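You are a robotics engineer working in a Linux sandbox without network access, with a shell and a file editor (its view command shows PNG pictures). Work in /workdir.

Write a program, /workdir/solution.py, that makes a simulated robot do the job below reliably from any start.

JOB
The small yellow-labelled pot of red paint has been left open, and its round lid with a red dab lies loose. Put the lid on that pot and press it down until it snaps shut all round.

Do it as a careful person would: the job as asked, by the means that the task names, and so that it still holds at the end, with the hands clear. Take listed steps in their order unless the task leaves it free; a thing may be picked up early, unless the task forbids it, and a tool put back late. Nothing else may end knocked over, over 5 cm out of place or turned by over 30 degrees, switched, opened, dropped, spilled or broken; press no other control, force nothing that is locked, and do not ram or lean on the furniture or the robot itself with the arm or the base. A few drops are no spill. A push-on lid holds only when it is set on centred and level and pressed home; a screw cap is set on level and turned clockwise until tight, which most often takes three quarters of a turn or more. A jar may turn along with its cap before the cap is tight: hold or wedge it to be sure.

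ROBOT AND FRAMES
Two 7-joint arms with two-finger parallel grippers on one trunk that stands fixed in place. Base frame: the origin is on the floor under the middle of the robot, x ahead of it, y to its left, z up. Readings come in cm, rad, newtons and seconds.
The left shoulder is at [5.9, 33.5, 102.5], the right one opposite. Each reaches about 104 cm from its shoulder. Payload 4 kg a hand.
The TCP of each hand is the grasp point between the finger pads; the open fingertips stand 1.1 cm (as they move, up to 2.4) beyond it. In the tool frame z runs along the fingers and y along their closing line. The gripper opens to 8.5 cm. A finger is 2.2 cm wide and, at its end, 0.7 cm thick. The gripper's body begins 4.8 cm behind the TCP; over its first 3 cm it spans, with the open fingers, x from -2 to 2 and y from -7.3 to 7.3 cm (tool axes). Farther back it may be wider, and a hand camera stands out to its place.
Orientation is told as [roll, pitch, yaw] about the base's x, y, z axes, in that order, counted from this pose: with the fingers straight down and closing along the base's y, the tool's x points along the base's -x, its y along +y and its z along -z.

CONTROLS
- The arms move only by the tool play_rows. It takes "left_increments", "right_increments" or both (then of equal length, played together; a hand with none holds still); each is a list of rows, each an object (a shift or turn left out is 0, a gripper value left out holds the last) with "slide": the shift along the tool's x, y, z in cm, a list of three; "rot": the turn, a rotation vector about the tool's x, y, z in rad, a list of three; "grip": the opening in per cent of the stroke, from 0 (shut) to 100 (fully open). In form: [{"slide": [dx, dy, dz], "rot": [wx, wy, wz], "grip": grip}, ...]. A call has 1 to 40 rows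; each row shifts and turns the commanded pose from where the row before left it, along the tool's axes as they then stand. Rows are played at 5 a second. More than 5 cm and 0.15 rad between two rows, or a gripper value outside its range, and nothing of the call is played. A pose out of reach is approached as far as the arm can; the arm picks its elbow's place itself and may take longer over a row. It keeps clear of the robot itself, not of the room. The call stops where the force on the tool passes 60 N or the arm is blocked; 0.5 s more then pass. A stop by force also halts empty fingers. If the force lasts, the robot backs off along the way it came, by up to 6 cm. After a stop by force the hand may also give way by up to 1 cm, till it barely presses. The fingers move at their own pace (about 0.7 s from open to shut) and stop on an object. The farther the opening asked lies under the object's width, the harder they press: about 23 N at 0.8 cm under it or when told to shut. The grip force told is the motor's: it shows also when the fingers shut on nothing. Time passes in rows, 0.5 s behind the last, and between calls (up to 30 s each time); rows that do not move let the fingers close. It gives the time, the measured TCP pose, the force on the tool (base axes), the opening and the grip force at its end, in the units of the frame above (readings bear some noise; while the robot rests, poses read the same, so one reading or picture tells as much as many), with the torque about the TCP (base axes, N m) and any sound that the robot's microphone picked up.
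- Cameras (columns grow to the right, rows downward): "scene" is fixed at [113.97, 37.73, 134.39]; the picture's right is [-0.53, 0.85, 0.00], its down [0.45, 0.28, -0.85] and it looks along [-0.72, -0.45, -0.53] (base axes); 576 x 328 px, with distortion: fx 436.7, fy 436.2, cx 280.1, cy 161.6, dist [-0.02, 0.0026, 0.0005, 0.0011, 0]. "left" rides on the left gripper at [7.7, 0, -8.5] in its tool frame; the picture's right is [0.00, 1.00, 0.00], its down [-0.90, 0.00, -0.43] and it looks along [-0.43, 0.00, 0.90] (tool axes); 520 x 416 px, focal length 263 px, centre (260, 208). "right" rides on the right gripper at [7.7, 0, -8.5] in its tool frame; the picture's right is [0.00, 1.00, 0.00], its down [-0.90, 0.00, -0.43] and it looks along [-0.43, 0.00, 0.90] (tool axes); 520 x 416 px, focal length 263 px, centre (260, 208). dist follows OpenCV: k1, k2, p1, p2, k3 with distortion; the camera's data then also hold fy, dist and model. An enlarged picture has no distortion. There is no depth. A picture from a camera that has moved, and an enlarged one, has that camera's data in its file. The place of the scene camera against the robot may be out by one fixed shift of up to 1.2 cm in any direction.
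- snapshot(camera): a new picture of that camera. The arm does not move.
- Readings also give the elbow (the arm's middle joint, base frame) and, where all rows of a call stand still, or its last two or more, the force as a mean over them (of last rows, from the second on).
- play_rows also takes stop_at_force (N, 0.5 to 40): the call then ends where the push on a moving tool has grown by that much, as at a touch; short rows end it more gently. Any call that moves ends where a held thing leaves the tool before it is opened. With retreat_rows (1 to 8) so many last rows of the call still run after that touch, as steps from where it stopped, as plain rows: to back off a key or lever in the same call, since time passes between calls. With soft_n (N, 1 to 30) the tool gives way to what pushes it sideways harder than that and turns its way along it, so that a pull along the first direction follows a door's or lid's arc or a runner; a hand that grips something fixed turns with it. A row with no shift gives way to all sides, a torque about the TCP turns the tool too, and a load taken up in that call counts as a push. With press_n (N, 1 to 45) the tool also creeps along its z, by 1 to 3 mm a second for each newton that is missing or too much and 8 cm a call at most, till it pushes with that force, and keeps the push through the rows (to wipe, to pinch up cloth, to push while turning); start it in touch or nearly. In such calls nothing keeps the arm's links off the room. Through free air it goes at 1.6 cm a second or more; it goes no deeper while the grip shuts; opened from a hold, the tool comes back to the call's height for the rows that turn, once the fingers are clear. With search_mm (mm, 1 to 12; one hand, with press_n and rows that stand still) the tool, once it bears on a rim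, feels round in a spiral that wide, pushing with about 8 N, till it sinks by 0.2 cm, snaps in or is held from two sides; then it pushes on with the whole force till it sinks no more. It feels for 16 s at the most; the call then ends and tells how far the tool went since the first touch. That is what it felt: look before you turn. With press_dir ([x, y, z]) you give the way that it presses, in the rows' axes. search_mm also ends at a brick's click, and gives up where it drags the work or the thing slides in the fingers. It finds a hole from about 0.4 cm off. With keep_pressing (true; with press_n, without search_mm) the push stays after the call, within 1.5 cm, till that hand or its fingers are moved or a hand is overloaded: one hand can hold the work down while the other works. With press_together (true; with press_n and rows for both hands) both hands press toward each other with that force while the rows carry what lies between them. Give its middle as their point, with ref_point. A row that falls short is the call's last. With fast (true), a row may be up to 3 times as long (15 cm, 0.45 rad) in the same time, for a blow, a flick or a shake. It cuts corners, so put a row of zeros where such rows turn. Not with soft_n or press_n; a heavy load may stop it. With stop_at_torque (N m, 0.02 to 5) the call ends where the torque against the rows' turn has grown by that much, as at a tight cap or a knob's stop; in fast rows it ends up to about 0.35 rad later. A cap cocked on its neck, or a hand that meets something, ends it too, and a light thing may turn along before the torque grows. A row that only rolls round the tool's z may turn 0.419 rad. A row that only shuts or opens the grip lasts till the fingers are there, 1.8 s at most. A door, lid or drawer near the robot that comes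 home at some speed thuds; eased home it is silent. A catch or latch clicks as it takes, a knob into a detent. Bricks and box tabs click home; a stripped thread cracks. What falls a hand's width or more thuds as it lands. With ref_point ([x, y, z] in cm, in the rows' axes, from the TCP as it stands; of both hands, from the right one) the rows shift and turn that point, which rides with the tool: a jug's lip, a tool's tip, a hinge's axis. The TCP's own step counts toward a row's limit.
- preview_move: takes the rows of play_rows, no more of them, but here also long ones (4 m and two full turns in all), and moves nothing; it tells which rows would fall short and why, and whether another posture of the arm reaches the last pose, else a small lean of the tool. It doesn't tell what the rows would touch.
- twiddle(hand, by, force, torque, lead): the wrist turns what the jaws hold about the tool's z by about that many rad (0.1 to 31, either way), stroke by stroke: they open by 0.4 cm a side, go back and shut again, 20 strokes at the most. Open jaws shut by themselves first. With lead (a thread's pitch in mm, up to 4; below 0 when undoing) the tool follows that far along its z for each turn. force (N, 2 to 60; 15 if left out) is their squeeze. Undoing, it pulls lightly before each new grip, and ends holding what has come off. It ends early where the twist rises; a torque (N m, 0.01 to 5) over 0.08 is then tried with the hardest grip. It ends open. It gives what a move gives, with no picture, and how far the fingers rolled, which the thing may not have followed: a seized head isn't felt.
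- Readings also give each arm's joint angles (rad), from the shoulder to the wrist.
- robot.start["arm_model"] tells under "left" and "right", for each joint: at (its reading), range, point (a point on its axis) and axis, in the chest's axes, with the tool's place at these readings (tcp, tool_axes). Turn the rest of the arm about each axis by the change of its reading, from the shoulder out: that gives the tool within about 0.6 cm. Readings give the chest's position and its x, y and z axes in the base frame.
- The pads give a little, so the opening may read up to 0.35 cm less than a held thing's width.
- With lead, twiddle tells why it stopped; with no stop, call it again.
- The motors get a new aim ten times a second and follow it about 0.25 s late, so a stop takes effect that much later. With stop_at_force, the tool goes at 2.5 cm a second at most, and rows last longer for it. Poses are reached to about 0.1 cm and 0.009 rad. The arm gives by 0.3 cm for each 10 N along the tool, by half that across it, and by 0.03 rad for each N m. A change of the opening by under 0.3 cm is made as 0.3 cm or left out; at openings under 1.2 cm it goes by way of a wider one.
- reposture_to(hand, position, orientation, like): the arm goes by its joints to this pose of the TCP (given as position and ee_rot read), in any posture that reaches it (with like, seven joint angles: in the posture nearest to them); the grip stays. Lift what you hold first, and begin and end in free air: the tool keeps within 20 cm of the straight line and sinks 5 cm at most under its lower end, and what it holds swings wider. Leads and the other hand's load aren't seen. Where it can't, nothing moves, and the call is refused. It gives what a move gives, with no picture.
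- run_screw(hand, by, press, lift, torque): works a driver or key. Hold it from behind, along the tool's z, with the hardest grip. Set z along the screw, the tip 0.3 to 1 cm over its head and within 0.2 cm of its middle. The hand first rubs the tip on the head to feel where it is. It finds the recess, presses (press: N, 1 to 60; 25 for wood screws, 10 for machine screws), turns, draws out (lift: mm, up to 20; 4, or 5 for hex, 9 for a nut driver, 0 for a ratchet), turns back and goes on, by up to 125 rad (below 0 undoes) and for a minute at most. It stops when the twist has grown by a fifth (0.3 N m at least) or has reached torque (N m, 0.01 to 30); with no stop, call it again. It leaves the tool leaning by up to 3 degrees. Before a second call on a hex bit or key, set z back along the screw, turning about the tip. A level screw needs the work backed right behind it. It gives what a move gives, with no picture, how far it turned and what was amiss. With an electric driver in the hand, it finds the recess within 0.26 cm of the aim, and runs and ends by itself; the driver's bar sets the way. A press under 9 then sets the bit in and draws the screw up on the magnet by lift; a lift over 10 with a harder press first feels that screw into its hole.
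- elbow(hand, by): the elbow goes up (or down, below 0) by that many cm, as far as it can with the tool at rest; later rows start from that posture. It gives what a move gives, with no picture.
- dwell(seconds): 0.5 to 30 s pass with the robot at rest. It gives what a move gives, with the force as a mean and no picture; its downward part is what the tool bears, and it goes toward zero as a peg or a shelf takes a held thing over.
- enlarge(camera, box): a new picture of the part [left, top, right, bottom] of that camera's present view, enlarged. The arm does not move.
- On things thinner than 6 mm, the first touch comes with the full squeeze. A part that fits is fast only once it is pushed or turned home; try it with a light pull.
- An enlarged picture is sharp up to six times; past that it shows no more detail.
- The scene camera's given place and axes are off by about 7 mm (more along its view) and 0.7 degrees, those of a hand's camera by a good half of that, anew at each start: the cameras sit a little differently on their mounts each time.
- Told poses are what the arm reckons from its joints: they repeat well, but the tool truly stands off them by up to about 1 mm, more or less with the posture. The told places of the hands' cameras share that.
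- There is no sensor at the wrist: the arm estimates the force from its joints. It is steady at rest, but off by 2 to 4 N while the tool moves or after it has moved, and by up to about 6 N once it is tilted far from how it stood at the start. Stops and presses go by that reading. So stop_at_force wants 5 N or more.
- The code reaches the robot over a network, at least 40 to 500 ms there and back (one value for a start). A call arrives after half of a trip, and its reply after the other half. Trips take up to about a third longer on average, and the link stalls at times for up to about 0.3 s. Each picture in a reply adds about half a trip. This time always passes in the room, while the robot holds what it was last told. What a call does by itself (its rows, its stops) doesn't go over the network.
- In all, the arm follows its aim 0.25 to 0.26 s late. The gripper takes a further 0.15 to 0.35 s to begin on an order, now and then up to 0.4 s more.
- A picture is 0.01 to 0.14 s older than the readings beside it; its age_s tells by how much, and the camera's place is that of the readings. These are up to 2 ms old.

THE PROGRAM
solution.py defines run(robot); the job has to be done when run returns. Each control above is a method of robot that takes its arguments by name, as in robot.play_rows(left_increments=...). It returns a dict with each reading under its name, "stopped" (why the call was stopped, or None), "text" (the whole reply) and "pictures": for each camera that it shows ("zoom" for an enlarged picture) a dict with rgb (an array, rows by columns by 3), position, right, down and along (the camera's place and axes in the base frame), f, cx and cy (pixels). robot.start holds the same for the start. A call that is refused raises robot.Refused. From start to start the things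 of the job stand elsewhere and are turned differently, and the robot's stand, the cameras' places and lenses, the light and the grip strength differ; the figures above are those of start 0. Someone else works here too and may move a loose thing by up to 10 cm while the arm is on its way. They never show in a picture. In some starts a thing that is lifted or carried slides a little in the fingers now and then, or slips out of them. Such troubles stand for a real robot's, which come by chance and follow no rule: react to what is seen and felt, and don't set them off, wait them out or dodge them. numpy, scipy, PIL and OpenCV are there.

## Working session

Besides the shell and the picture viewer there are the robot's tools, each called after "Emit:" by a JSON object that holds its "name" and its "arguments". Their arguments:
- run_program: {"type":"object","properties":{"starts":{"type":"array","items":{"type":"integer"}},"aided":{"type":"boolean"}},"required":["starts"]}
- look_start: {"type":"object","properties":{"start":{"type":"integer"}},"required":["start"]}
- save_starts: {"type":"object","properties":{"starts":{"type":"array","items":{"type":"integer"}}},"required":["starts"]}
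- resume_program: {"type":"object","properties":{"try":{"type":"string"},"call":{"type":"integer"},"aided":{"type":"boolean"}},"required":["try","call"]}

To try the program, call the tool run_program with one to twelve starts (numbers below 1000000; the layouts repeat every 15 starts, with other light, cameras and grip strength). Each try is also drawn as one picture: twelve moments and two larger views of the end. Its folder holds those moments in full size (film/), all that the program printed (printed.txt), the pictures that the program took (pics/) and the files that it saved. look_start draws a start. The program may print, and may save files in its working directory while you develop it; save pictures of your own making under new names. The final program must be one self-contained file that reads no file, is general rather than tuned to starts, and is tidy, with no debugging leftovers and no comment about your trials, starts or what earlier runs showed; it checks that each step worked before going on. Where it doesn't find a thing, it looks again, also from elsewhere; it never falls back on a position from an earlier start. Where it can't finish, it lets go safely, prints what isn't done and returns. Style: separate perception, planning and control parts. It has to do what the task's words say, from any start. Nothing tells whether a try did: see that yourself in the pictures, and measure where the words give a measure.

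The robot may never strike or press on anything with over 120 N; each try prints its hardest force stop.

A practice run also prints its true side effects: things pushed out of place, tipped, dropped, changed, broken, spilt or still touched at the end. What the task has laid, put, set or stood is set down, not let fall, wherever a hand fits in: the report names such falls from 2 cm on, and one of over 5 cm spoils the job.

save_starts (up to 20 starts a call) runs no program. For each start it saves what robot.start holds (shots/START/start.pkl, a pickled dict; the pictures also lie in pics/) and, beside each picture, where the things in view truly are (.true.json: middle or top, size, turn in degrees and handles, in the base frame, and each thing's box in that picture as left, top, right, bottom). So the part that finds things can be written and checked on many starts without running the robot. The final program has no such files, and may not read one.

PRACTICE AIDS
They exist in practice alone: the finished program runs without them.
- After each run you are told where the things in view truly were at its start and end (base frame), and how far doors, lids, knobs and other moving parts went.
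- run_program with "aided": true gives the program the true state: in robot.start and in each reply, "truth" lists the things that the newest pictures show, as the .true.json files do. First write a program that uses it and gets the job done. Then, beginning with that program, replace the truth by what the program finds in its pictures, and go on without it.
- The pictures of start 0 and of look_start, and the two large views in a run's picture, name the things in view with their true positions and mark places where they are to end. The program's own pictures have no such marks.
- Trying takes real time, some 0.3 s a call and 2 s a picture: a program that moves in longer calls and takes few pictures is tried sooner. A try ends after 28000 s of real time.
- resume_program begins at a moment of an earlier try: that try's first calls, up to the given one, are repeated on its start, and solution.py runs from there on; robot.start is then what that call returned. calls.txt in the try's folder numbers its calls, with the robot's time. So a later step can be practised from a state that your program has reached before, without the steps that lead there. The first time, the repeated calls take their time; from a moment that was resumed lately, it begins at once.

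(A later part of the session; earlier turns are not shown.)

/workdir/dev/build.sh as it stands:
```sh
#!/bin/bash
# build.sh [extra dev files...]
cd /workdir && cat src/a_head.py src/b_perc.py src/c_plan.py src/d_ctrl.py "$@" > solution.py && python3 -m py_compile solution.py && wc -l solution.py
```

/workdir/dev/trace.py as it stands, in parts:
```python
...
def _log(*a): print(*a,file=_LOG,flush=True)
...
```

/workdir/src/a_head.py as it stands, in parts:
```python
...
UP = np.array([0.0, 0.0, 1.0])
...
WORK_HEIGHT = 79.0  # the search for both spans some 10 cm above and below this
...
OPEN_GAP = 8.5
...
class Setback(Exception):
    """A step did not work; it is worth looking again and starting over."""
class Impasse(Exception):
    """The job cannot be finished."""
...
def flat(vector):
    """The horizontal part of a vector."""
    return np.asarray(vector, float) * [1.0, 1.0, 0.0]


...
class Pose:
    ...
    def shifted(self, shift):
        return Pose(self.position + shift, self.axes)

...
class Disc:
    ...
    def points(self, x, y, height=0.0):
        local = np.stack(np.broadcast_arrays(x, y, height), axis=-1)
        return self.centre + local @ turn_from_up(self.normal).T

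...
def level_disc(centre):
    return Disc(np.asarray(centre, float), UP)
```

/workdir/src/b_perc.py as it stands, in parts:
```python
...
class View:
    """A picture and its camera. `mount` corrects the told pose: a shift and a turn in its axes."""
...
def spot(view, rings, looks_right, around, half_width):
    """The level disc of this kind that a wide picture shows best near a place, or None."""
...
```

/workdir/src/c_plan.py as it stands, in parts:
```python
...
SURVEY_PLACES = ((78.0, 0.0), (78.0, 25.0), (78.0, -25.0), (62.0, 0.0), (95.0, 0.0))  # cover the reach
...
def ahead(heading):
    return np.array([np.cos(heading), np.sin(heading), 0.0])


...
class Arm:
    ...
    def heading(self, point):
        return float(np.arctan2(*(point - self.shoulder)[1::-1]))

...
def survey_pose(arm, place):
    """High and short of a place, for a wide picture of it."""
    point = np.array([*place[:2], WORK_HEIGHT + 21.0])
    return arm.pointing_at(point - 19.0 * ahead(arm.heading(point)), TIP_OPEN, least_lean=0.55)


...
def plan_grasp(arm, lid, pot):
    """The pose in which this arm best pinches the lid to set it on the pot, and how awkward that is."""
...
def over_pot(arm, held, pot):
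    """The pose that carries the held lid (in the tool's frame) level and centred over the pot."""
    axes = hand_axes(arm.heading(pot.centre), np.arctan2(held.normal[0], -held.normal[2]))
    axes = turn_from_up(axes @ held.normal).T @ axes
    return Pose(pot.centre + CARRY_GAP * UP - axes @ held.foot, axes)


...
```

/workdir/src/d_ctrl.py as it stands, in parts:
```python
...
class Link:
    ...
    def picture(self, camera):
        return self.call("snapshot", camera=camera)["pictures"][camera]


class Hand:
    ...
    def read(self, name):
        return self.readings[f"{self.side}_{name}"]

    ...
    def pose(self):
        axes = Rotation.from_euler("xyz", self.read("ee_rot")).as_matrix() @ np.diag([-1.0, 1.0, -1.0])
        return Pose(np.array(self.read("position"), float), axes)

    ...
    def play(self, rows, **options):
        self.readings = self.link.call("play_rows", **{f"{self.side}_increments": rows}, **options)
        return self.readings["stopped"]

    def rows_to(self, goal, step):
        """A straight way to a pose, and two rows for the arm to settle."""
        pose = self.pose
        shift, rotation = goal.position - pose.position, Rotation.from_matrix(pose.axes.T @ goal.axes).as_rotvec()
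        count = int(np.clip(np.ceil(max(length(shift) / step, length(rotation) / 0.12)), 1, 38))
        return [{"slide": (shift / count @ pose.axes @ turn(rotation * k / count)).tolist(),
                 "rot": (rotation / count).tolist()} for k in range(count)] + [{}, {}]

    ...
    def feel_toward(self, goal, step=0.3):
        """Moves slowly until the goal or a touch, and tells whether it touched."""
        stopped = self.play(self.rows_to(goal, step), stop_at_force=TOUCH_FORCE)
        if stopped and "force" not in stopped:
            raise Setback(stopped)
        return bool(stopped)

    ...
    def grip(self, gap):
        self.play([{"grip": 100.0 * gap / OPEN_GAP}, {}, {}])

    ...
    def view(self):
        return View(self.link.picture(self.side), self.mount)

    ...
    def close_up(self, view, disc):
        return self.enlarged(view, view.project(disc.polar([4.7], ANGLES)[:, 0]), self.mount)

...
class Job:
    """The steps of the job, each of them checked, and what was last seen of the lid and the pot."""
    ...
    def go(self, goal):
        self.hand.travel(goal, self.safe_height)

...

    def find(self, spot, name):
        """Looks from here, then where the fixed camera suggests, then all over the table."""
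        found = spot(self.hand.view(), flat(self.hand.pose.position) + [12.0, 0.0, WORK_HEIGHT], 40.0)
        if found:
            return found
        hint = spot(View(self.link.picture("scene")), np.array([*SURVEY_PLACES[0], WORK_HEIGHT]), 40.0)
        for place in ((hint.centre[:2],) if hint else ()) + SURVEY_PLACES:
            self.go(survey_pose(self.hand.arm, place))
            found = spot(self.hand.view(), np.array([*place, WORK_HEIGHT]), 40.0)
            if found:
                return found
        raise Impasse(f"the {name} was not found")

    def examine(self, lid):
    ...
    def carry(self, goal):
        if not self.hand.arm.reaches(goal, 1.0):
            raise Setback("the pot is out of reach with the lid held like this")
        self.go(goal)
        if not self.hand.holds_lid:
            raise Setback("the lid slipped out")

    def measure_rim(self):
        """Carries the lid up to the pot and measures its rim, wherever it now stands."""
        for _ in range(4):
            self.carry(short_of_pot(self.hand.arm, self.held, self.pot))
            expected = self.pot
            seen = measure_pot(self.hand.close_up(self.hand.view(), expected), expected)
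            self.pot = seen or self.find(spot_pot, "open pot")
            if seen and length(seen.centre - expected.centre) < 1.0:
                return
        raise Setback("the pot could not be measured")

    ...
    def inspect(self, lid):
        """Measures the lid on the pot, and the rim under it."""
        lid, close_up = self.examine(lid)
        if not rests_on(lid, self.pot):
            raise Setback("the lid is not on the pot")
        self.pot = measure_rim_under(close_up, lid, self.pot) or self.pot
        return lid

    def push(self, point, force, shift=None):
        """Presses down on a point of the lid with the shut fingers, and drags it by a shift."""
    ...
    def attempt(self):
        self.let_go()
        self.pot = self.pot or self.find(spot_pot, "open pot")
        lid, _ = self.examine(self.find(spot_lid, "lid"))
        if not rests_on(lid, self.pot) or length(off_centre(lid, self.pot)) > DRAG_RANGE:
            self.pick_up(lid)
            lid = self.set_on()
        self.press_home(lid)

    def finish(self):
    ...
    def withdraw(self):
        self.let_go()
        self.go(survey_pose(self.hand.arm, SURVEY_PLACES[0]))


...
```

View /workdir/runs/012_start1/film.png

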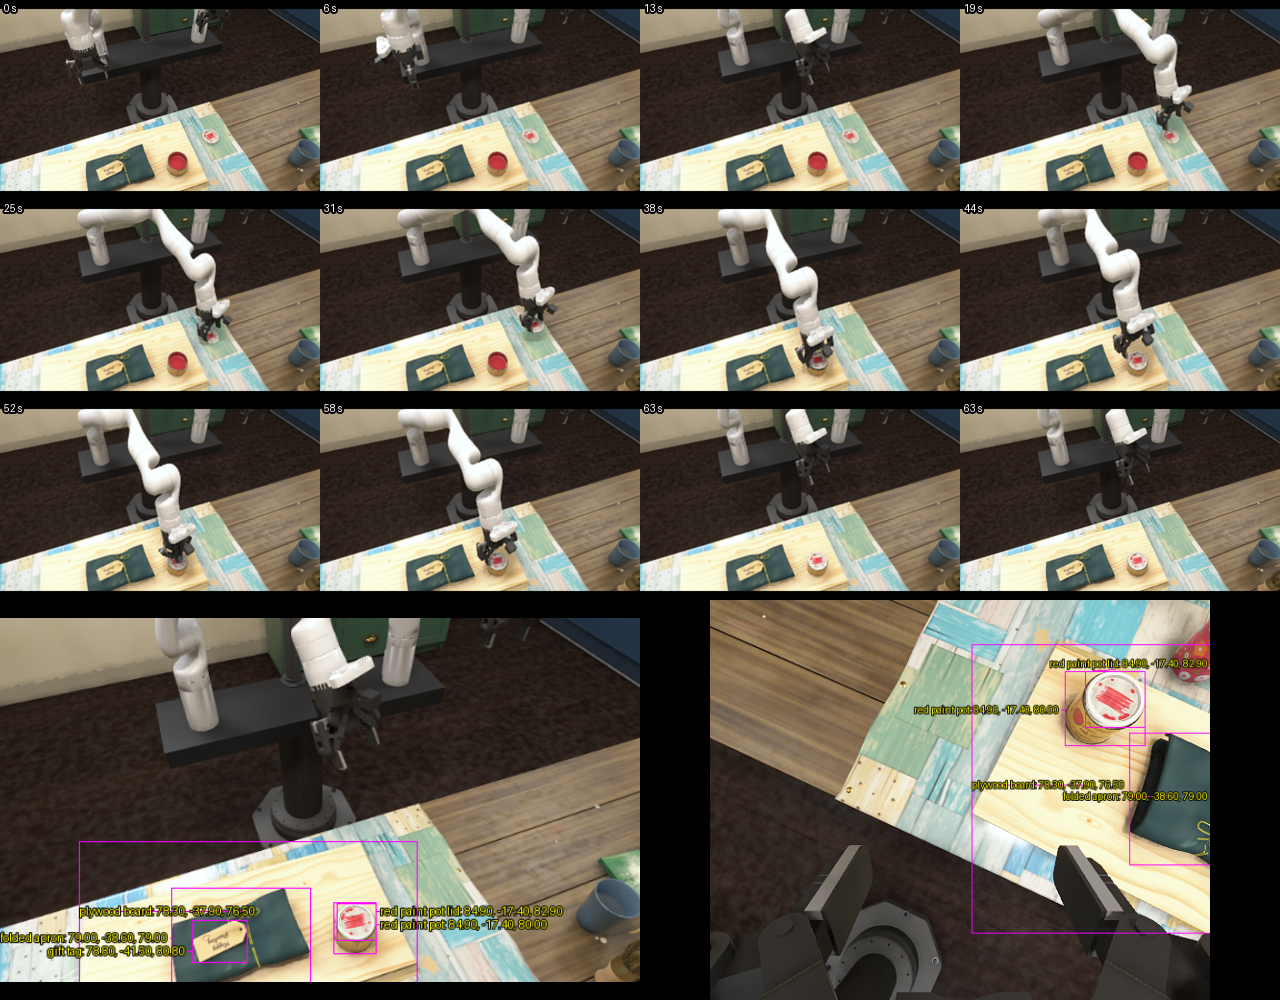

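Emit:
{"name": "run_program", "arguments": {"starts": [102,103,104,105,106,107,108,109,110,111,112,113], "aided": true}}

```text
start 102: the program ran to its end; ended at 64 s after 43 calls; force stops 0; side effects: none; picture: runs/013_start102/film.png
truly, at the start (base frame, cm): red paint pot middle [72.9, -14.6, 80.0], turned -52.0 degrees; red paint pot lid middle [72.0, 7.0, 76.4], turned -90.0 degrees; gift tag middle [73.8, -36.5, 80.8], turned -82.0 degrees; folded apron middle [74.0, -33.6, 79.0], turned -90.0 degrees; plywood board middle [73.3, -32.9, 76.5], turned -93.0 degrees
truly, at the end (base frame, cm): red paint pot middle [72.9, -14.6, 80.0], turned -52.0 degrees; red paint pot lid middle [72.9, -14.6, 82.9], turned -104.0 degrees; folded apron middle [74.0, -33.6, 79.0], turned -90.0 degrees; plywood board middle [73.3, -32.9, 76.5], turned -93.0 degrees; gift tag middle [73.8, -36.5, 80.8], turned -82.0 degrees; flowered beaker middle [94.7, -23.3, 81.1], turned -65.0 degrees; white paint brush middle [97.6, -22.7, 85.9], turned -78.0 degrees
Done: the lid was heard to snap, and sits centred and level on the pot.

start 103: the program ran to its end; ended at 62 s after 43 calls; force stops 0; side effects: none; picture: runs/013_start103/film.png
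truly, at the start (base frame, cm): red paint pot middle [83.2, -5.9, 80.0], turned 64.0 degrees; red paint pot lid middle [72.0, 12.0, 76.4], turned -90.0 degrees; gift tag middle [73.8, -31.5, 80.8], turned -82.0 degrees; folded apron middle [74.0, -28.6, 79.0], turned -90.0 degrees; plywood board middle [73.3, -27.9, 76.5], turned -93.0 degrees
truly, at the end (base frame, cm): red paint pot middle [83.0, -6.0, 80.0], turned 61.0 degrees; red paint pot lid middle [83.0, -6.0, 82.9], turned -98.0 degrees; folded apron middle [74.0, -28.6, 79.0], turned -90.0 degrees; gift tag middle [73.8, -31.5, 80.8], turned -82.0 degrees; plywood board middle [73.3, -27.9, 76.5], turned -93.0 degrees; flowered beaker middle [94.7, -18.3, 81.1], turned -65.0 degrees; white paint brush middle [97.6, -17.7, 85.9], turned -78.0 degrees; flowered beaker middle [94.7, -28.8, 81.1], turned -69.0 degrees
Done: the lid was heard to snap, and sits centred and level on the pot.

start 104: the program ran to its end; ended at 62 s after 43 calls; force stops 0; side effects: none; picture: runs/013_start104/film.png
truly, at the start (base frame, cm): red paint pot middle [72.3, -12.9, 80.0], turned -125.0 degrees; gift tag middle [73.8, -36.5, 80.8], turned -82.0 degrees; folded apron middle [74.0, -33.6, 79.0], turned -90.0 degrees; plywood board middle [73.3, -32.9, 76.5], turned -93.0 degrees; red paint pot lid middle [72.0, 7.0, 76.4], turned -90.0 degrees; flowered beaker middle [94.7, -33.8, 81.1], turned -69.0 degrees; flowered beaker middle [94.0, -43.0, 81.1], turned -73.0 degrees; plain wooden paint brush middle [97.1, -42.3, 86.4], turned -76.0 degrees; pink-flecked paint brush middle [97.7, -33.7, 86.2], turned -90.0 degrees
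truly, at the end (base frame, cm): red paint pot middle [72.3, -12.9, 80.0], turned -125.0 degrees; red paint pot lid middle [72.3, -12.9, 82.9], turned -101.0 degrees; folded apron middle [74.0, -33.6, 79.0], turned -90.0 degrees; plywood board middle [73.3, -32.9, 76.5], turned -93.0 degrees; gift tag middle [73.8, -36.5, 80.8], turned -82.0 degrees; flowered beaker middle [94.7, -23.3, 81.1], turned -65.0 degrees; white paint brush middle [97.6, -22.7, 85.9], turned -78.0 degrees
Done: the lid was heard to snap, and sits centred and level on the pot.

start 105: the program ran to its end; ended at 72 s after 43 calls; force stops 0; side effects: none; picture: runs/013_start105/film.png
truly, at the start (base frame, cm): red paint pot middle [76.5, -7.2, 80.0], turned -111.0 degrees; red paint pot lid middle [72.0, 7.0, 76.4], turned -90.0 degrees
truly, at the end (base frame, cm): red paint pot middle [76.5, -7.2, 80.0], turned -111.0 degrees; red paint pot lid middle [76.5, -7.2, 82.9], turned -100.0 degrees; folded apron middle [74.1, -33.6, 79.0], turned -90.0 degrees; plywood board middle [73.3, -32.9, 76.5], turned -93.0 degrees; gift tag middle [73.8, -36.5, 80.8], turned -82.0 degrees; flowered beaker middle [94.7, -23.3, 81.1], turned -65.0 degrees; white paint brush middle [97.6, -22.7, 85.9], turned -78.0 degrees
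Done: the lid was heard to snap, and sits centred and level on the pot.

start 106: the program ran to its end; ended at 87 s after 57 calls; force stops 0; side effects: none; picture: runs/013_start106/film.png
truly, at the start (base frame, cm): red paint pot middle [84.9, -17.4, 80.0], turned -103.0 degrees; gift tag middle [78.8, -41.5, 80.8], turned -82.0 degrees; folded apron middle [79.0, -38.6, 79.0], turned -90.0 degrees; plywood board middle [78.3, -37.9, 76.5], turned -93.0 degrees; red paint pot lid middle [77.0, 2.0, 76.4], turned -90.0 degrees
truly, at the end (base frame, cm): red paint pot middle [84.9, -17.4, 80.0], turned -103.0 degrees; red paint pot lid middle [84.9, -17.4, 82.9], turned -95.0 degrees; folded apron middle [79.0, -38.6, 79.0], turned -90.0 degrees; plywood board middle [78.3, -37.9, 76.5], turned -93.0 degrees; gift tag middle [78.8, -41.5, 80.8], turned -82.0 degrees
Starting over: stopped in row 10 (right hand): the held thing left the tool; the commanded pose is now the measured one.
Done: the lid was heard to snap, and sits centred and level on the pot.

start 107: the program ran to its end; ended at 72 s after 43 calls; force stops 0; side effects: none; picture: runs/013_start107/film.png
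truly, at the start (base frame, cm): red paint pot middle [74.7, -15.2, 80.0], turned 19.0 degrees; gift tag middle [73.8, -36.5, 80.8], turned -82.0 degrees; folded apron middle [74.0, -33.6, 79.0], turned -90.0 degrees; plywood board middle [73.3, -32.9, 76.5], turned -93.0 degrees; red paint pot lid middle [72.0, 7.0, 76.4], turned -90.0 degrees
truly, at the end (base frame, cm): red paint pot middle [74.7, -15.1, 80.0], turned 19.0 degrees; red paint pot lid middle [74.7, -15.1, 82.9], turned -105.0 degrees; folded apron middle [74.0, -33.6, 79.0], turned -90.0 degrees; plywood board middle [73.3, -32.9, 76.5], turned -93.0 degrees; gift tag middle [73.8, -36.5, 80.8], turned -82.0 degrees; flowered beaker middle [94.7, -23.3, 81.1], turned -65.0 degrees; white paint brush middle [97.6, -22.7, 85.9], turned -78.0 degrees
Done: the lid was heard to snap, and sits centred and level on the pot.

start 108: the program ran to its end; ended at 65 s after 46 calls; force stops 0; side effects: none; picture: runs/013_start108/film.png
truly, at the start (base frame, cm): red paint pot middle [83.9, -8.5, 80.0], turned 109.0 degrees
truly, at the end (base frame, cm): red paint pot middle [83.9, -8.5, 80.0], turned 109.0 degrees; red paint pot lid middle [83.9, -8.5, 83.0], turned -101.0 degrees; folded apron middle [79.1, -33.6, 79.0], turned -90.0 degrees; plywood board middle [78.4, -32.9, 76.5], turned -93.0 degrees; gift tag middle [78.8, -36.5, 80.8], turned -82.0 degrees
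Done: the lid was heard to snap, and sits centred and level on the pot.

start 109: the program ran to its end; ended at 63 s after 43 calls; force stops 0; side effects: none; picture: runs/013_start109/film.png
truly, at the start (base frame, cm): red paint pot middle [85.9, -10.1, 80.0], turned -112.0 degrees; gift tag middle [78.8, -36.5, 80.8], turned -82.0 degrees; folded apron middle [79.0, -33.6, 79.0], turned -90.0 degrees; plywood board middle [78.3, -32.9, 76.5], turned -93.0 degrees
truly, at the end (base frame, cm): red paint pot middle [85.9, -10.3, 80.0], turned -112.0 degrees; red paint pot lid middle [85.9, -10.3, 82.9], turned -103.0 degrees; folded apron middle [79.0, -33.6, 79.0], turned -90.0 degrees; plywood board middle [78.3, -32.9, 76.5], turned -93.0 degrees; gift tag middle [78.8, -36.5, 80.8], turned -82.0 degrees
Done: the lid was heard to snap, and sits centred and level on the pot.

start 110: the program ran to its end; ended at 70 s after 43 calls; force stops 0; side effects: none; picture: runs/013_start110/film.png
truly, at the start (base frame, cm): red paint pot middle [76.8, -13.3, 80.0], turned 64.0 degrees; red paint pot lid middle [77.0, 7.0, 76.4], turned -90.0 degrees; gift tag middle [78.8, -36.5, 80.8], turned -82.0 degrees; folded apron middle [79.0, -33.6, 79.0], turned -90.0 degrees; plywood board middle [78.3, -32.9, 76.5], turned -93.0 degrees
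truly, at the end (base frame, cm): red paint pot middle [76.8, -13.3, 80.0], turned 64.0 degrees; red paint pot lid middle [76.8, -13.3, 82.9], turned -103.0 degrees; folded apron middle [79.0, -33.6, 79.0], turned -90.0 degrees; plywood board middle [78.3, -32.9, 76.5], turned -93.0 degrees; gift tag middle [78.8, -36.5, 80.8], turned -82.0 degrees
Done: the lid was heard to snap, and sits centred and level on the pot.

start 111: the program ran to its end; ended at 63 s after 43 calls; force stops 0; side effects: none; picture: runs/013_start111/film.png
truly, at the start (base frame, cm): red paint pot middle [74.6, -10.7, 80.0], turned -76.0 degrees
truly, at the end (base frame, cm): red paint pot middle [74.6, -10.7, 80.0], turned -76.0 degrees; red paint pot lid middle [74.6, -10.7, 82.9], turned -101.0 degrees; folded apron middle [84.0, -28.6, 79.0], turned -90.0 degrees; gift tag middle [83.8, -31.5, 80.8], turned -82.0 degrees; plywood board middle [83.3, -27.9, 76.5], turned -93.0 degrees
Done: the lid was heard to snap, and sits centred and level on the pot.

start 112: the program ran to its end; ended at 74 s after 47 calls; force stops 0; side effects: none; picture: runs/013_start112/film.png
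truly, at the start (base frame, cm): red paint pot middle [83.2, -12.7, 80.0], turned -69.0 degrees; gift tag middle [73.8, -41.5, 80.8], turned -82.0 degrees; folded apron middle [74.0, -38.6, 79.0], turned -90.0 degrees; plywood board middle [73.3, -37.9, 76.5], turned -93.0 degrees; red paint pot lid middle [72.0, 2.0, 76.4], turned -90.0 degrees
truly, at the end (base frame, cm): red paint pot middle [83.2, -12.7, 80.0], turned -69.0 degrees; red paint pot lid middle [83.2, -12.7, 82.9], turned -103.0 degrees; folded apron middle [74.0, -38.6, 79.0], turned -90.0 degrees; plywood board middle [73.3, -37.9, 76.5], turned -93.0 degrees; gift tag middle [73.8, -41.5, 80.8], turned -82.0 degrees; flowered beaker middle [94.7, -28.3, 81.1], turned -65.0 degrees; white paint brush middle [97.6, -27.7, 85.9], turned -78.0 degrees
Done: the lid was heard to snap, and sits centred and level on the pot.

start 113: the program ran to its end; ended at 75 s after 43 calls; force stops 0; side effects: none; picture: runs/013_start113/film.png
truly, at the start (base frame, cm): red paint pot middle [85.6, -15.0, 80.0], turned -165.0 degrees
truly, at the end (base frame, cm): red paint pot middle [85.6, -15.0, 80.0], turned -165.0 degrees; red paint pot lid middle [85.6, -15.0, 82.9], turned -104.0 degrees; folded apron middle [84.0, -38.6, 79.0], turned -90.0 degrees
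Done: the lid was heard to snap, and sits centred and level on the pot.
```

```bash
cd /workdir; sed -n '/^19 /,/^36 /p' runs/013_start106/trace.txt | cut -c1-210; echo; sed -n '/^19 /,/^32 /p' runs/013_start112/trace.txt | cut -c1-210;  echo; sed -n '/^22 /,/^33 /p' runs/013_start108/trace.txt | cut -c1-210; grep -h "HEARD" runs/013*/trace.txt | cut -c1-200
```

```text
19 move<rise<go<carry r p[77.27, 2.03, 87.29] rot[0.003, 0.409, -2.679] F[0.1, 0.2, -0.7] gap 6.93/32 | pot [84.9, -17.4, 80.0]/0 lid [77.1, 1.9, 85.7]/1
20 move<go<carry<measure_rim r p[77.72, -19.07, 87.46] rot[0.002, 0.4, -2.951] F[0.3, 0.8, 0.1] gap 6.01/0 STOP hand): the held thing left the tool;  | pot [84.9, -17.4, 80.0]/0 lid [77.3, -16.8, 77.6]/2
21 grip<let_go r p[77.73, -19.05, 87.47] rot[0.002, 0.4, -2.95] F[0.6, 1.1, 0.2] gap 8.53/0 | pot [84.9, -17.4, 80.0]/0 lid [77.3, -16.8, 77.5]/0
22 move<rise<let_go r p[77.71, -19.08, 89.32] rot[0.002, 0.4, -2.951] F[0.3, -0.3, 1.2] gap 8.53/0 | pot [84.9, -17.4, 80.0]/0 lid [77.3, -16.8, 77.5]/0
23 view<find | pot [84.9, -17.4, 80.0]/0 lid [77.3, -16.8, 77.5]/0
      spot_lid 0.7s [ 77.32 -16.81  77.67] tilt 0.0 s0.71 err [ 0.02 -0.01 -0.23]
24 move<go<examine r p[76.06, -17.09, 87.51] rot[0.002, 0.361, -2.909] F[0.3, -0.8, 1.1] gap 8.53/0 | pot [84.9, -17.4, 80.0]/0 lid [77.3, -16.8, 77.5]/0
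25 view<examine | pot [84.9, -17.4, 80.0]/0 lid [77.3, -16.8, 77.5]/0
      spot_pot 0.2s [ 84.99 -17.42  82.94] tilt 0.0 s0.93 err [ 0.09 -0.02  0.04]
      spot_lid 0.1s [ 77.31 -16.82  77.65] tilt 0.0 s0.66 err [ 0.01 -0.02 -0.25]
26 enlarged<close_up<examine | pot [84.9, -17.4, 80.0]/0 lid [77.3, -16.8, 77.5]/0
      measure_lid 0.3s [ 77.37 -16.82  77.90] tilt 0.4 s0.95 err [ 0.08 -0.02 -0.00]
27 move<go<pick_up r p[77.42, -16.84, 86.62] rot[-0.002, 0.407, -2.92] F[0.1, -1.2, -0.4] gap 8.53/0 | pot [84.9, -17.4, 80.0]/0 lid [77.3, -16.8, 77.5]/0
28 feel_toward<pick_up r p[77.44, -16.86, 81.16] rot[-0.002, 0.405, -2.911] F[0.4, 0.0, 1.8] gap 8.53/0 | pot [84.9, -17.4, 80.0]/0 lid [77.3, -16.8, 77.5]/0
29 view<pick_up | pot [84.9, -17.4, 80.0]/0 lid [77.3, -16.8, 77.5]/0
30 enlarged<close_up<pick_up | pot [84.9, -17.4, 80.0]/0 lid [77.3, -16.8, 77.5]/0
      measure_lid 0.3s [ 77.32 -16.80  77.87] tilt 0.4 s0.96 err [ 0.02  0.00 -0.03]
31 feel_toward<pick_up r p[77.36, -16.8, 79.07] rot[0.007, 0.405, -2.91] F[0.3, -0.3, 1.6] gap 8.53/0 | pot [84.9, -17.4, 80.0]/0 lid [77.3, -16.8, 77.5]/0
32 grip<pick_up r p[77.36, -16.81, 79.09] rot[0.007, 0.405, -2.91] F[0.0, -0.3, 2.0] gap 6.99/28 | pot [84.9, -17.4, 80.0]/0 lid [77.3, -16.8, 77.5]/1
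33 move<rise<go<carry r p[77.39, -16.78, 86.66] rot[0.007, 0.405, -2.91] F[-0.9, -0.6, 0.1] gap 6.99/27 | pot [84.9, -17.4, 80.0]/0 lid [77.3, -16.8, 85.1]/1
34 move<go<carry<measure_rim r p[77.37, -18.86, 86.73] rot[0.009, 0.403, -2.941] F[-0.3, -0.1, 0.5] gap 6.99/28 | pot [84.9, -17.4, 80.0]/0 lid [77.3, -18.9, 85.2]/1
35 view<measure_rim<set_on | pot [84.9, -17.4, 80.0]/0 lid [77.3, -18.9, 85.2]/1
36 enlarged<close_up<measure_rim<set_on | pot [84.9, -17.4, 80.0]/0 lid [77.3, -18.9, 85.2]/1

19 move<rise<go<carry r p[72.12, 2.05, 85.7] rot[0.0, 0.352, -2.648] F[2.0, -0.4, 0.0] gap 6.93/44 | pot [83.2, -12.7, 80.0]/0 lid [72.0, 2.0, 84.1]/0
20 move<go<carry<measure_rim r p[75.98, -15.21, 85.84] rot[0.0, 0.356, -2.887] F[1.8, -0.4, 0.5] gap 6.93/45 | pot [83.2, -12.7, 80.0]/0 lid [75.8, -15.2, 84.3]/0
21 view<measure_rim<set_on | pot [83.2, -12.7, 80.0]/0 lid [75.8, -15.2, 84.3]/0
22 enlarged<close_up<measure_rim<set_on | pot [83.2, -12.7, 80.0]/0 lid [75.8, -15.2, 84.3]/0
      measure_pot 0.1s [ 83.18 -12.71  82.80] tilt 0.0 s0.94 err [-0.02 -0.01 -0.10]
23 move<rise<go<carry r p[76.05, -15.18, 86.47] rot[0.0, 0.354, -2.887] F[1.1, 0.9, 0.9] gap 6.93/44 | pot [83.2, -12.7, 80.0]/0 lid [75.9, -15.2, 84.9]/0
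24 move<go<carry<measure_rim r p[76.0, -14.63, 86.68] rot[0.0, 0.365, -2.885] F[0.8, -0.7, 0.0] gap 6.93/44 | pot [83.2, -12.7, 80.0]/0 lid [75.9, -14.7, 85.1]/1
25 view<measure_rim<set_on | pot [83.2, -12.7, 80.0]/0 lid [75.9, -14.6, 85.1]/1
26 enlarged<close_up<measure_rim<set_on | pot [83.2, -12.7, 80.0]/0 lid [75.8, -14.6, 85.1]/1
      measure_pot 0.1s [ 83.20 -12.72  82.79] tilt 0.0 s0.94 err [-0.00 -0.02 -0.11]
27 move<go<carry<hover r p[83.37, -12.67, 86.5] rot[-0.002, 0.354, -2.878] F[0.0, -0.3, 0.2] gap 6.93/44 | pot [83.2, -12.7, 80.0]/0 lid [83.2, -12.7, 84.9]/0
28 view<hover<set_on | pot [83.2, -12.7, 80.0]/0 lid [83.2, -12.7, 85.0]/0
29 enlarged<close_up<hover<set_on | pot [83.2, -12.7, 80.0]/0 lid [83.2, -12.7, 84.9]/0
      measure_lid 0.2s [ 83.22 -12.66  85.27] tilt 0.3 s0.91 err [ 0.02  0.04 -0.03]
      paint_shows_beside 0.0s False
30 feel_toward<set_on r p[83.29, -12.74, 85.25] rot[-0.002, 0.356, -2.885] F[1.1, -0.6, 0.1] gap 6.93/44 | pot [83.2, -12.7, 80.0]/0 lid [83.1, -12.8, 83.7]/0
31 feel_toward<set_on r p[83.34, -12.68, 84.83] rot[0.005, 0.358, -2.876] F[1.6, 1.3, 3.2] gap 6.93/44 | pot [83.2, -12.7, 80.0]/0 lid [83.2, -12.7, 83.3]/0
32 grip<set_on r p[83.35, -12.67, 84.72] rot[0.005, 0.358, -2.876] F[0.4, 1.8, 0.4] gap 8.48/0 | pot [83.2, -12.7, 80.0]/0 lid [83.2, -12.7, 83.0]/0

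22 enlarged<close_up<measure_rim<set_on | pot [83.9, -8.5, 80.0]/0 lid [76.6, -10.9, 86.1]/1
      measure_pot 0.1s [83.93 -8.44 82.92] tilt 0.0 s0.94 err [0.03 0.06 0.02]
23 move<go<carry<measure_rim r p[76.52, -10.77, 86.82] rot[0.007, 0.455, -2.822] F[0.5, -1.4, -1.3] gap 6.95/44 | pot [83.9, -8.5, 80.0]/0 lid [76.4, -10.8, 85.2]/2
24 view<measure_rim<set_on | pot [83.9, -8.5, 80.0]/0 lid [76.4, -10.8, 85.2]/2
25 enlarged<close_up<measure_rim<set_on | pot [83.9, -8.5, 80.0]/0 lid [76.4, -10.8, 85.2]/2
      measure_pot 0.1s [83.93 -8.44 82.94] tilt 0.0 s0.96 err [0.03 0.06 0.04]
26 move<go<carry<hover r p[84.15, -8.46, 86.76] rot[-0.002, 0.449, -2.836] F[-1.1, -1.5, -1.7] gap 6.95/44 | pot [83.9, -8.5, 80.0]/0 lid [84.0, -8.5, 85.2]/1
27 view<hover<set_on | pot [83.9, -8.5, 80.0]/0 lid [84.0, -8.5, 85.2]/1
28 enlarged<close_up<hover<set_on | pot [83.9, -8.5, 80.0]/0 lid [84.0, -8.5, 85.2]/1
      measure_lid 0.2s [84.02 -8.45 85.55] tilt 1.3 s0.94 err [ 0.02  0.05 -0.05]
      paint_shows_beside 0.0s False
29 feel_toward<set_on r p[84.06, -8.45, 85.51] rot[-0.021, 0.447, -2.843] F[-2.2, -0.3, -1.4] gap 6.95/44 | pot [83.9, -8.5, 80.0]/0 lid [83.9, -8.4, 83.9]/0
30 feel_toward<set_on r p[84.08, -8.45, 84.97] rot[-0.028, 0.445, -2.839] F[-0.9, 0.7, -0.1] gap 6.95/45 | pot [83.9, -8.5, 80.0]/0 lid [83.9, -8.4, 83.4]/0
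31 grip<set_on r p[84.07, -8.46, 84.89] rot[-0.028, 0.445, -2.838] F[0.1, 0.8, -2.1] gap 8.53/0 | pot [83.9, -8.5, 80.0]/0 lid [83.9, -8.5, 83.0]/0
32 move<rise<go<examine r p[84.12, -8.44, 86.67] rot[-0.028, 0.445, -2.839] F[-3.0, -1.3, 0.0] gap 8.53/0 | pot [83.9, -8.5, 80.0]/0 lid [83.9, -8.5, 83.0]/0
33 move<go<examine<inspect r p[82.54, -8.83, 90.24] rot[-0.002, 0.396, -2.829] F[0.9, -1.4, -1.6] gap 8.53/0 | pot [83.9, -8.5, 80.0]/0 lid [83.9, -8.5, 83.0]/0
36 press<push<press_home r p[73.08, -14.63, 85.81] rot[-0.001, 0.379, -2.873] F[0.2, -0.6, 19.7] gap 0.00/26 HEARD: SNAP | pot [72.9, -14.6, 80.0]/0 lid [72.9, -14.6, 82.9]/0
36 press<push<press_home r p[82.96, -6.08, 85.8] rot[0.003, 0.442, -2.796] F[-0.8, -0.3, 19.0] gap 0.00/18 HEARD: SNAP | pot [83.1, -6.0, 80.0]/0 lid [83.1, -6.0, 82.9]/0
36 press<push<press_home r p[72.45, -12.8, 85.85] rot[0.004, 0.391, -2.84] F[-3.1, 1.0, 19.7] gap 0.00/12 HEARD: SNAP | pot [72.3, -12.9, 80.0]/0 lid [72.4, -12.9, 82.9]/0
36 press<push<press_home r p[76.68, -7.19, 85.88] rot[-0.002, 0.38, -2.788] F[1.3, -1.7, 17.9] gap 0.00/32 HEARD: SNAP | pot [76.5, -7.2, 80.0]/0 lid [76.5, -7.2, 82.9]/0
50 press<push<press_home r p[85.01, -17.52, 85.85] rot[0.002, 0.426, -2.944] F[-0.1, 0.5, 17.5] gap 0.00/23 HEARD: SNAP | pot [84.9, -17.4, 80.0]/0 lid [84.9, -17.4, 82.9]/0
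36 press<push<press_home r p[74.8, -15.13, 85.87] rot[-0.004, 0.375, -2.882] F[-4.1, -2.0, 20.3] gap 0.00/29 HEARD: SNAP | pot [74.7, -15.1, 80.0]/0 lid [74.7, -15.1, 82.9]/0
38 feel_toward<push<press_home r p[83.91, -8.56, 86.01] rot[0.001, 0.424, -2.834] F[-1.5, -1.5, -1.6] gap 0.00/35 STOP hand): the force on the tool changed  HEARD: SNAP | pot [83.9, -8.5, 80.0]/0 lid 
36 press<push<press_home r p[85.71, -10.24, 85.84] rot[-0.005, 0.506, -2.86] F[0.9, 0.8, 17.1] gap 0.00/26 HEARD: SNAP | pot [86.0, -10.2, 80.0]/0 lid [86.0, -10.2, 82.9]/0
36 press<push<press_home r p[76.96, -13.16, 85.87] rot[0.003, 0.382, -2.866] F[2.0, 1.8, 18.0] gap 0.00/14 HEARD: SNAP | pot [76.8, -13.3, 80.0]/0 lid [76.8, -13.3, 82.9]/0
36 press<push<press_home r p[74.72, -10.7, 85.83] rot[0.0, 0.381, -2.817] F[-0.2, -0.4, 18.8] gap 0.00/14 HEARD: SNAP | pot [74.6, -10.7, 80.0]/0 lid [74.6, -10.7, 82.9]/0
40 press<push<press_home r p[83.27, -12.76, 85.82] rot[0.0, 0.408, -2.887] F[1.4, 0.1, 18.0] gap 0.00/35 HEARD: SNAP | pot [83.2, -12.7, 80.0]/0 lid [83.2, -12.7, 82.9]/0
36 press<push<press_home r p[85.49, -15.05, 85.81] rot[0.002, 0.443, -2.913] F[3.0, 0.7, 17.5] gap 0.00/28 HEARD: SNAP | pot [85.6, -15.0, 80.0]/0 lid [85.6, -15.0, 82.9]/0
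```

```bash
cd /workdir && cat > dev/allround.py <<'E'


def run(robot):
    job=Job(robot); job.finish(); _log('--- edge presses')
    lid=job.inspect(level_disc(job.pot.centre+0.4*UP))
    for a in np.arange(4)*np.pi/2:
        job.push(lid.points(*(3.0*ahead(a)[:2])),20.0)
        lid=job.inspect(lid)
    _log('--- pull')
    hand=job.hand
    g,_=plan_grasp(hand.arm,lid,job.pot); g=g.shifted(0.45*UP)
    job.go(g.shifted(4*UP)); hand.feel_toward(g); hand.grip(6.0)
    hand.play(hand.rows_to(hand.pose.shifted(1.0*UP),0.2)); hand.view()
    hand.feel_toward(hand.pose.shifted(-1.0*UP)); hand.grip(OPEN_GAP); job.withdraw()
E
dev/build.sh dev/trace.py dev/allround.py; grep -h "spot_pot" runs/01[23]*/trace.txt | grep err | cut -c1-120
```

```text
930 solution.py
      spot_pot 0.6s [76.83 -6.99 83.26] tilt 0.0 s0.95 err [0.33 0.21 0.36]
      spot_pot 0.6s [ 85.08 -17.57  83.23] tilt 0.0 s0.91 err [ 0.18 -0.17  0.33]
      spot_pot 0.7s [ 74.24 -10.49  82.81] tilt 0.0 s0.86 err [-0.36  0.21 -0.09]
      spot_pot 0.6s [ 72.93 -14.89  82.92] tilt 0.0 s0.88 err [ 0.03 -0.29  0.02]
      spot_pot 0.6s [83.25 -6.11 82.66] tilt 0.0 s0.78 err [ 0.05 -0.21 -0.24]
      spot_pot 0.6s [ 72.13 -13.01  83.32] tilt 0.0 s0.94 err [-0.17 -0.11  0.42]
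      spot_pot 0.7s [76.55 -6.64 82.67] tilt 0.0 s0.98 err [ 0.05  0.56 -0.23]
      spot_pot 0.7s [ 85.25 -17.61  83.62] tilt 0.0 s0.88 err [ 0.35 -0.21  0.72]
      spot_pot 0.2s [ 84.99 -17.42  82.94] tilt 0.0 s0.93 err [ 0.09 -0.02  0.04]
      spot_pot 0.7s [ 74.86 -15.54  82.90] tilt 0.0 s0.95 err [ 0.16 -0.34 -0.00]
      spot_pot 0.5s [84.09 -8.58 83.94] tilt 0.0 s0.84 err [ 0.19 -0.08  1.04]
      spot_pot 0.7s [ 85.94 -10.44  83.44] tilt 0.0 s0.85 err [ 0.04 -0.34  0.54]
      spot_pot 0.6s [ 76.81 -13.22  83.33] tilt 0.0 s0.98 err [0.01 0.08 0.43]
      spot_pot 0.6s [ 74.83 -10.71  82.76] tilt 0.0 s0.96 err [ 0.23 -0.01 -0.14]
      spot_pot 0.5s [ 83.19 -13.36  81.99] tilt 0.0 s0.86 err [-0.01 -0.66 -0.91]
      spot_pot 0.6s [ 86.26 -15.38  83.09] tilt 0.0 s0.92 err [ 0.66 -0.38  0.19]
```

Emit:
{"name": "run_program", "arguments": {"starts": [114,115], "aided": true}}

```text
start 114: the program ran to its end; ended at 172 s after 94 calls; force stops 0; side effects: none; picture: runs/014_start114/film.png
truly, at the start (base frame, cm): red paint pot middle [76.7, -14.7, 80.0], turned -7.0 degrees; gift tag middle [73.8, -36.5, 80.8], turned -82.0 degrees; folded apron middle [74.0, -33.6, 79.0], turned -90.0 degrees; plywood board middle [73.3, -32.9, 76.5], turned -93.0 degrees; red paint pot lid middle [72.0, 7.0, 76.4], turned -90.0 degrees
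truly, at the end (base frame, cm): red paint pot middle [76.7, -14.7, 80.0], turned -7.0 degrees; red paint pot lid middle [76.7, -14.7, 82.9], turned -104.0 degrees; folded apron middle [74.0, -33.6, 79.0], turned -90.0 degrees; plywood board middle [73.3, -32.9, 76.5], turned -93.0 degrees; gift tag middle [73.8, -36.5, 80.8], turned -82.0 degrees; flowered beaker middle [94.7, -23.3, 81.1], turned -65.0 degrees; white paint brush middle [97.6, -22.7, 85.9], turned -78.0 degrees

start 115: the program crashed; ended at 129 s after 80 calls; force stops 0; side effects: none; picture: runs/014_start115/film.png
truly, at the start (base frame, cm): red paint pot middle [85.6, -7.8, 80.0], turned 117.0 degrees
truly, at the end (base frame, cm): red paint pot middle [85.6, -7.8, 80.0], turned 117.0 degrees; red paint pot lid middle [85.6, -7.8, 82.9], turned -103.0 degrees; folded apron middle [84.0, -28.6, 79.0], turned -90.0 degrees; plywood board middle [83.3, -27.9, 76.5], turned -93.0 degrees; flowered beaker middle [104.7, -18.3, 81.1], turned -65.0 degrees; white paint brush middle [107.6, -17.7, 85.9], turned -78.0 degrees; gift tag middle [83.8, -31.5, 80.8], turned -82.0 degrees; flowered beaker middle [104.7, -28.8, 81.1], turned -69.0 degrees; small water tub middle [121.7, -6.8, 85.5], turned -76.0 degrees
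Traceback (most recent call last):
  File "solution.py", line 927, in run
    g,_=plan_grasp(hand.arm,lid,job.pot); g=g.shifted(0.45*UP)
                                            ^^^^^^^^^
AttributeError: 'NoneType' object has no attribute 'shifted'
```

```bash
cd /workdir && for s in 114 115; do grep -E "^[0-9]+ press<|HEARD|^---|measure_lid" runs/014_start$s/trace.txt | tail -18 | cut -c1-200; done; sed -n '/--- pull/,$p' runs/014_start114/trace.txt | cut -c1-200
```

```text
      measure_lid 0.3s [72.11  6.93 76.78] tilt 0.1 s0.99 err [ 0.11 -0.07 -0.02]
      measure_lid 0.3s [72.12  6.95 76.79] tilt 0.1 s0.96 err [ 0.12 -0.05 -0.01]
      measure_lid 0.3s [ 76.72 -14.73  85.46] tilt 0.5 s0.92 err [ 0.02 -0.03 -0.04]
      measure_lid 0.2s [ 76.76 -14.82  83.46] tilt 0.2 s0.99 err [ 0.07 -0.02  0.06]
40 press<push<press_home r p[76.9, -14.69, 85.89] rot[-0.002, 0.384, -2.887] F[-1.9, -1.6, 19.3] gap 0.00/33 HEARD: SNAP | pot [76.7, -14.7, 80.0]/0 lid [76.7, -14.7, 82.9]/0
      measure_lid 0.3s [ 76.77 -14.77  83.31] tilt 0.1 s0.97 err [ 0.07 -0.07  0.01]
--- edge presses
      measure_lid 0.2s [ 76.78 -14.78  83.35] tilt 0.1 s0.97 err [ 0.08 -0.08  0.05]
52 press<push r p[79.91, -14.68, 85.9] rot[0.0, 0.384, -2.896] F[0.7, -0.9, 18.3] gap 0.00/33 | pot [76.7, -14.7, 80.0]/0 lid [76.7, -14.7, 82.9]/0
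      measure_lid 0.2s [ 76.73 -14.82  83.32] tilt 0.1 s0.97 err [ 0.03 -0.12  0.02]
61 press<push r p[76.82, -11.8, 85.89] rot[-0.005, 0.386, -2.847] F[-1.0, -1.3, 19.4] gap 0.00/33 | pot [76.7, -14.7, 80.0]/0 lid [76.7, -14.7, 82.9]/0
      measure_lid 0.2s [ 76.73 -14.83  83.32] tilt 0.2 s0.97 err [ 0.03 -0.13  0.02]
70 press<push r p[73.84, -14.78, 85.87] rot[-0.002, 0.377, -2.871] F[-1.8, -0.3, 19.9] gap 0.00/33 | pot [76.7, -14.7, 80.0]/0 lid [76.7, -14.7, 82.9]/0
      measure_lid 0.3s [ 76.74 -14.77  83.33] tilt 0.2 s0.97 err [ 0.04 -0.07  0.03]
79 press<push r p[76.87, -17.7, 85.87] rot[0.0, 0.382, -2.922] F[-0.3, -0.9, 20.1] gap 0.00/32 | pot [76.7, -14.7, 80.0]/0 lid [76.7, -14.7, 82.9]/0
      measure_lid 0.3s [ 76.76 -14.79  83.33] tilt 0.2 s0.97 err [ 0.06 -0.09  0.03]
--- pull
      measure_lid 0.3s [82.06 11.96 76.80] tilt 0.3 s1.00 err [ 0.06 -0.04  0.00]
      measure_lid 0.3s [82.02 11.97 76.77] tilt 0.1 s0.96 err [ 0.02 -0.03 -0.03]
      measure_lid 0.3s [85.64 -7.84 85.62] tilt 0.3 s0.95 err [0.04 0.06 0.02]
      measure_lid 0.3s [85.62 -7.78 83.45] tilt 0.3 s0.95 err [0.02 0.02 0.05]
36 press<push<press_home r p[85.43, -7.93, 85.82] rot[0.005, 0.506, -2.83] F[2.0, -0.8, 17.2] gap 0.00/17 HEARD: SNAP | pot [85.6, -7.8, 80.0]/0 lid [85.6, -7.8, 82.9]/0
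      measure_lid 0.3s [85.63 -7.81 83.33] tilt 0.1 s0.96 err [ 0.03 -0.01  0.03]
--- edge presses
      measure_lid 0.2s [85.62 -7.81 83.34] tilt 0.2 s0.96 err [ 0.02 -0.01  0.04]
48 press<push r p[88.24, -7.94, 85.79] rot[-0.003, 0.59, -2.843] F[1.5, -0.1, 17.8] gap 0.00/17 | pot [85.6, -7.8, 80.0]/0 lid [85.6, -7.8, 82.9]/0
      measure_lid 0.2s [85.62 -7.79 83.31] tilt 0.0 s0.96 err [0.02 0.01 0.01]
57 press<push r p[85.37, -4.83, 85.8] rot[0.005, 0.529, -2.792] F[1.3, -0.4, 17.7] gap 0.00/17 | pot [85.6, -7.8, 80.0]/0 lid [85.6, -7.8, 82.9]/0
      measure_lid 0.2s [85.62 -7.80 83.35] tilt 0.2 s0.96 err [ 0.02 -0.00  0.05]
66 press<push r p[82.48, -7.82, 85.82] rot[0.002, 0.429, -2.819] F[0.1, -0.2, 18.9] gap 0.00/17 | pot [85.6, -7.8, 80.0]/0 lid [85.6, -7.8, 82.9]/0
      measure_lid 0.3s [85.65 -7.80 83.36] tilt 0.2 s0.96 err [ 0.05 -0.00  0.06]
75 press<push r p[85.36, -10.84, 85.82] rot[0.003, 0.485, -2.862] F[1.2, -0.6, 17.3] gap 0.00/17 | pot [85.6, -7.8, 80.0]/0 lid [85.6, -7.8, 82.9]/0
      measure_lid 0.3s [85.64 -7.82 83.34] tilt 0.1 s0.96 err [ 0.04 -0.02  0.04]
--- pull
--- pull
85 move<go r p[76.86, -14.73, 88.94] rot[0.005, 0.358, -2.883] F[0.1, -0.4, 0.1] gap 8.52/0 | pot [76.7, -14.7, 80.0]/0 lid [76.7, -14.7, 82.9]/0
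86 feel_toward r p[76.92, -14.75, 84.9] rot[-0.002, 0.363, -2.885] F[0.5, -0.8, -0.3] gap 8.52/0 | pot [76.7, -14.7, 80.0]/0 lid [76.7, -14.7, 82.9]/0
87 grip r p[76.92, -14.75, 84.95] rot[-0.004, 0.365, -2.885] F[0.4, -0.8, 1.9] gap 6.92/42 | pot [76.7, -14.7, 80.0]/0 lid [76.7, -14.7, 82.9]/0
88  r p[76.89, -14.78, 85.89] rot[-0.004, 0.363, -2.885] F[-1.4, -0.7, -2.8] gap 6.92/42 | pot [76.6, -14.8, 80.9]/0 lid [76.6, -14.8, 83.8]/0
89 view | pot [76.6, -14.8, 80.9]/0 lid [76.6, -14.8, 83.8]/0
90 feel_toward r p[76.93, -14.76, 84.96] rot[-0.004, 0.365, -2.885] F[-1.0, -0.5, -0.1] gap 6.92/43 | pot [76.7, -14.7, 80.0]/0 lid [76.7, -14.7, 82.9]/0
91 grip r p[76.93, -14.76, 84.96] rot[-0.004, 0.365, -2.885] F[-0.8, -0.3, 0.9] gap 8.48/0 | pot [76.7, -14.7, 80.0]/0 lid [76.7, -14.7, 82.9]/0
92 grip<let_go<withdraw r p[76.93, -14.76, 84.96] rot[-0.004, 0.365, -2.885] F[-0.8, -0.3, 0.9] gap 8.48/0 | pot [76.7, -14.7, 80.0]/0 lid [76.7, -14.7, 82.9]/0
93 move<rise<let_go<withdraw r p[76.91, -14.75, 88.51] rot[-0.004, 0.365, -2.885] F[0.3, -0.3, 0.0] gap 8.48/0 | pot [76.7, -14.7, 80.0]/0 lid [76.7, -14.7, 82.9]/0
94 move<go<withdraw r p[61.03, -7.82, 101.5] rot[0.0, 0.559, -2.705] F[0.2, -1.7, -0.2] gap 8.48/0 | pot [76.7, -14.7, 80.0]/0 lid [76.7, -14.7, 82.9]/0
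```

```bash
cd /workdir && python3 - <<'E'
p='src/d_ctrl.py'; s=open(p).read()
s=s.replace('''    def find(self, spot, name):
        """Looks from here, then where the fixed camera suggests, then all over the table."""
        found = spot(self.hand.view(), flat(self.hand.pose.position) + [12.0, 0.0, WORK_HEIGHT], 40.0)
        if found:
            return found
        hint = spot(View(self.link.picture("scene")), np.array([*SURVEY_PLACES[0], WORK_HEIGHT]), 40.0)
        for place in ((hint.centre[:2],) if hint else ()) + SURVEY_PLACES:
            self.go(survey_pose(self.hand.arm, place))
            found = spot(self.hand.view(), np.array([*place, WORK_HEIGHT]), 40.0)
            if found:
                return found
        raise Impasse(f"the {name} was not found")
''','''    def survey(self, spot):
        """Yields the places to search: from here, where the fixed camera suggests, all over the table."""
        yield self.hand.pose.position[:2] + [12.0, 0.0]
        hint = spot(View(self.link.picture("scene")), np.array([*SURVEY_PLACES[0], WORK_HEIGHT]), 40.0)
        for place in ((hint.centre[:2],) if hint else ()) + SURVEY_PLACES:
            self.go(survey_pose(self.hand.arm, place))
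            yield place

    def find(self, name, spot, measure):
        for place in self.survey(spot):
            view = self.hand.view()
            guess = spot(view, np.array([*place, WORK_HEIGHT]), 40.0)
            found = guess and measure(self.hand.close_up(view, guess), guess)
            if found:
                return found
        raise Impasse(f"the {name} was not found")

    def find_lid(self):
        return self.find("lid", spot_lid, measure_lid)

    def find_pot(self):
        return self.find("open pot", spot_pot, measure_pot)
''')
s=s.replace('self.find(spot_pot, "open pot")','self.find_pot()').replace('self.find(spot_lid, "lid")','self.find_lid()')
open(p,'w').write(s)
E
cat > dev/keys2.py <<'E'


KEYS={0: [49.74, -21.99], 1: [53.48, -38.36], 2: [48.73, -24.09], 3: [41.14, -20.61], 4: [49.06, -23.41], 5: [48.61, -24.34], 6: [41.82, -19.14], 7: [39.99, -22.73], 8: [51.81, -34.3], 9: [42.17, -18.33], 10: [43.6, -14.68], 11: [40.31, -22.18], 12: [41.87, -19.03], 13: [43.92, -13.6], 14: [52.73, -34.03]}
def _layout(start): return min(KEYS,key=lambda i:np.linalg.norm(np.array(KEYS[i])-start['right_position'][:2]))
E
cat > dev/drop.py <<'E'


_hover=Job.hover; _done=[]
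def _drop(self):
    if _done: return _hover(self)
    _done.append(1); i=_layout(self.link.start)
    off=[0.6,1.0,1.4,1.9,2.4,2.9,3.4,3.9,4.4,5.0,5.7,6.5,7.2,3.7,4.7][i]
    self.carry(over_pot(self.hand.arm,self.held,self.pot).shifted(-off*ahead(self.hand.arm.heading(self.pot.centre))))
    self.hand.grip(OPEN_GAP); self.hand.view(); _log('--- dropped',off,_T['lid'],_T['pot']['centre']); print('drop',off,_T['lid']['centre'],_T['lid']['tilt'])
    raise Setback('dropped')
Job.hover=_drop
E
dev/build.sh dev/trace.py dev/keys2.py dev/drop.py
```

```text
941 solution.py
```

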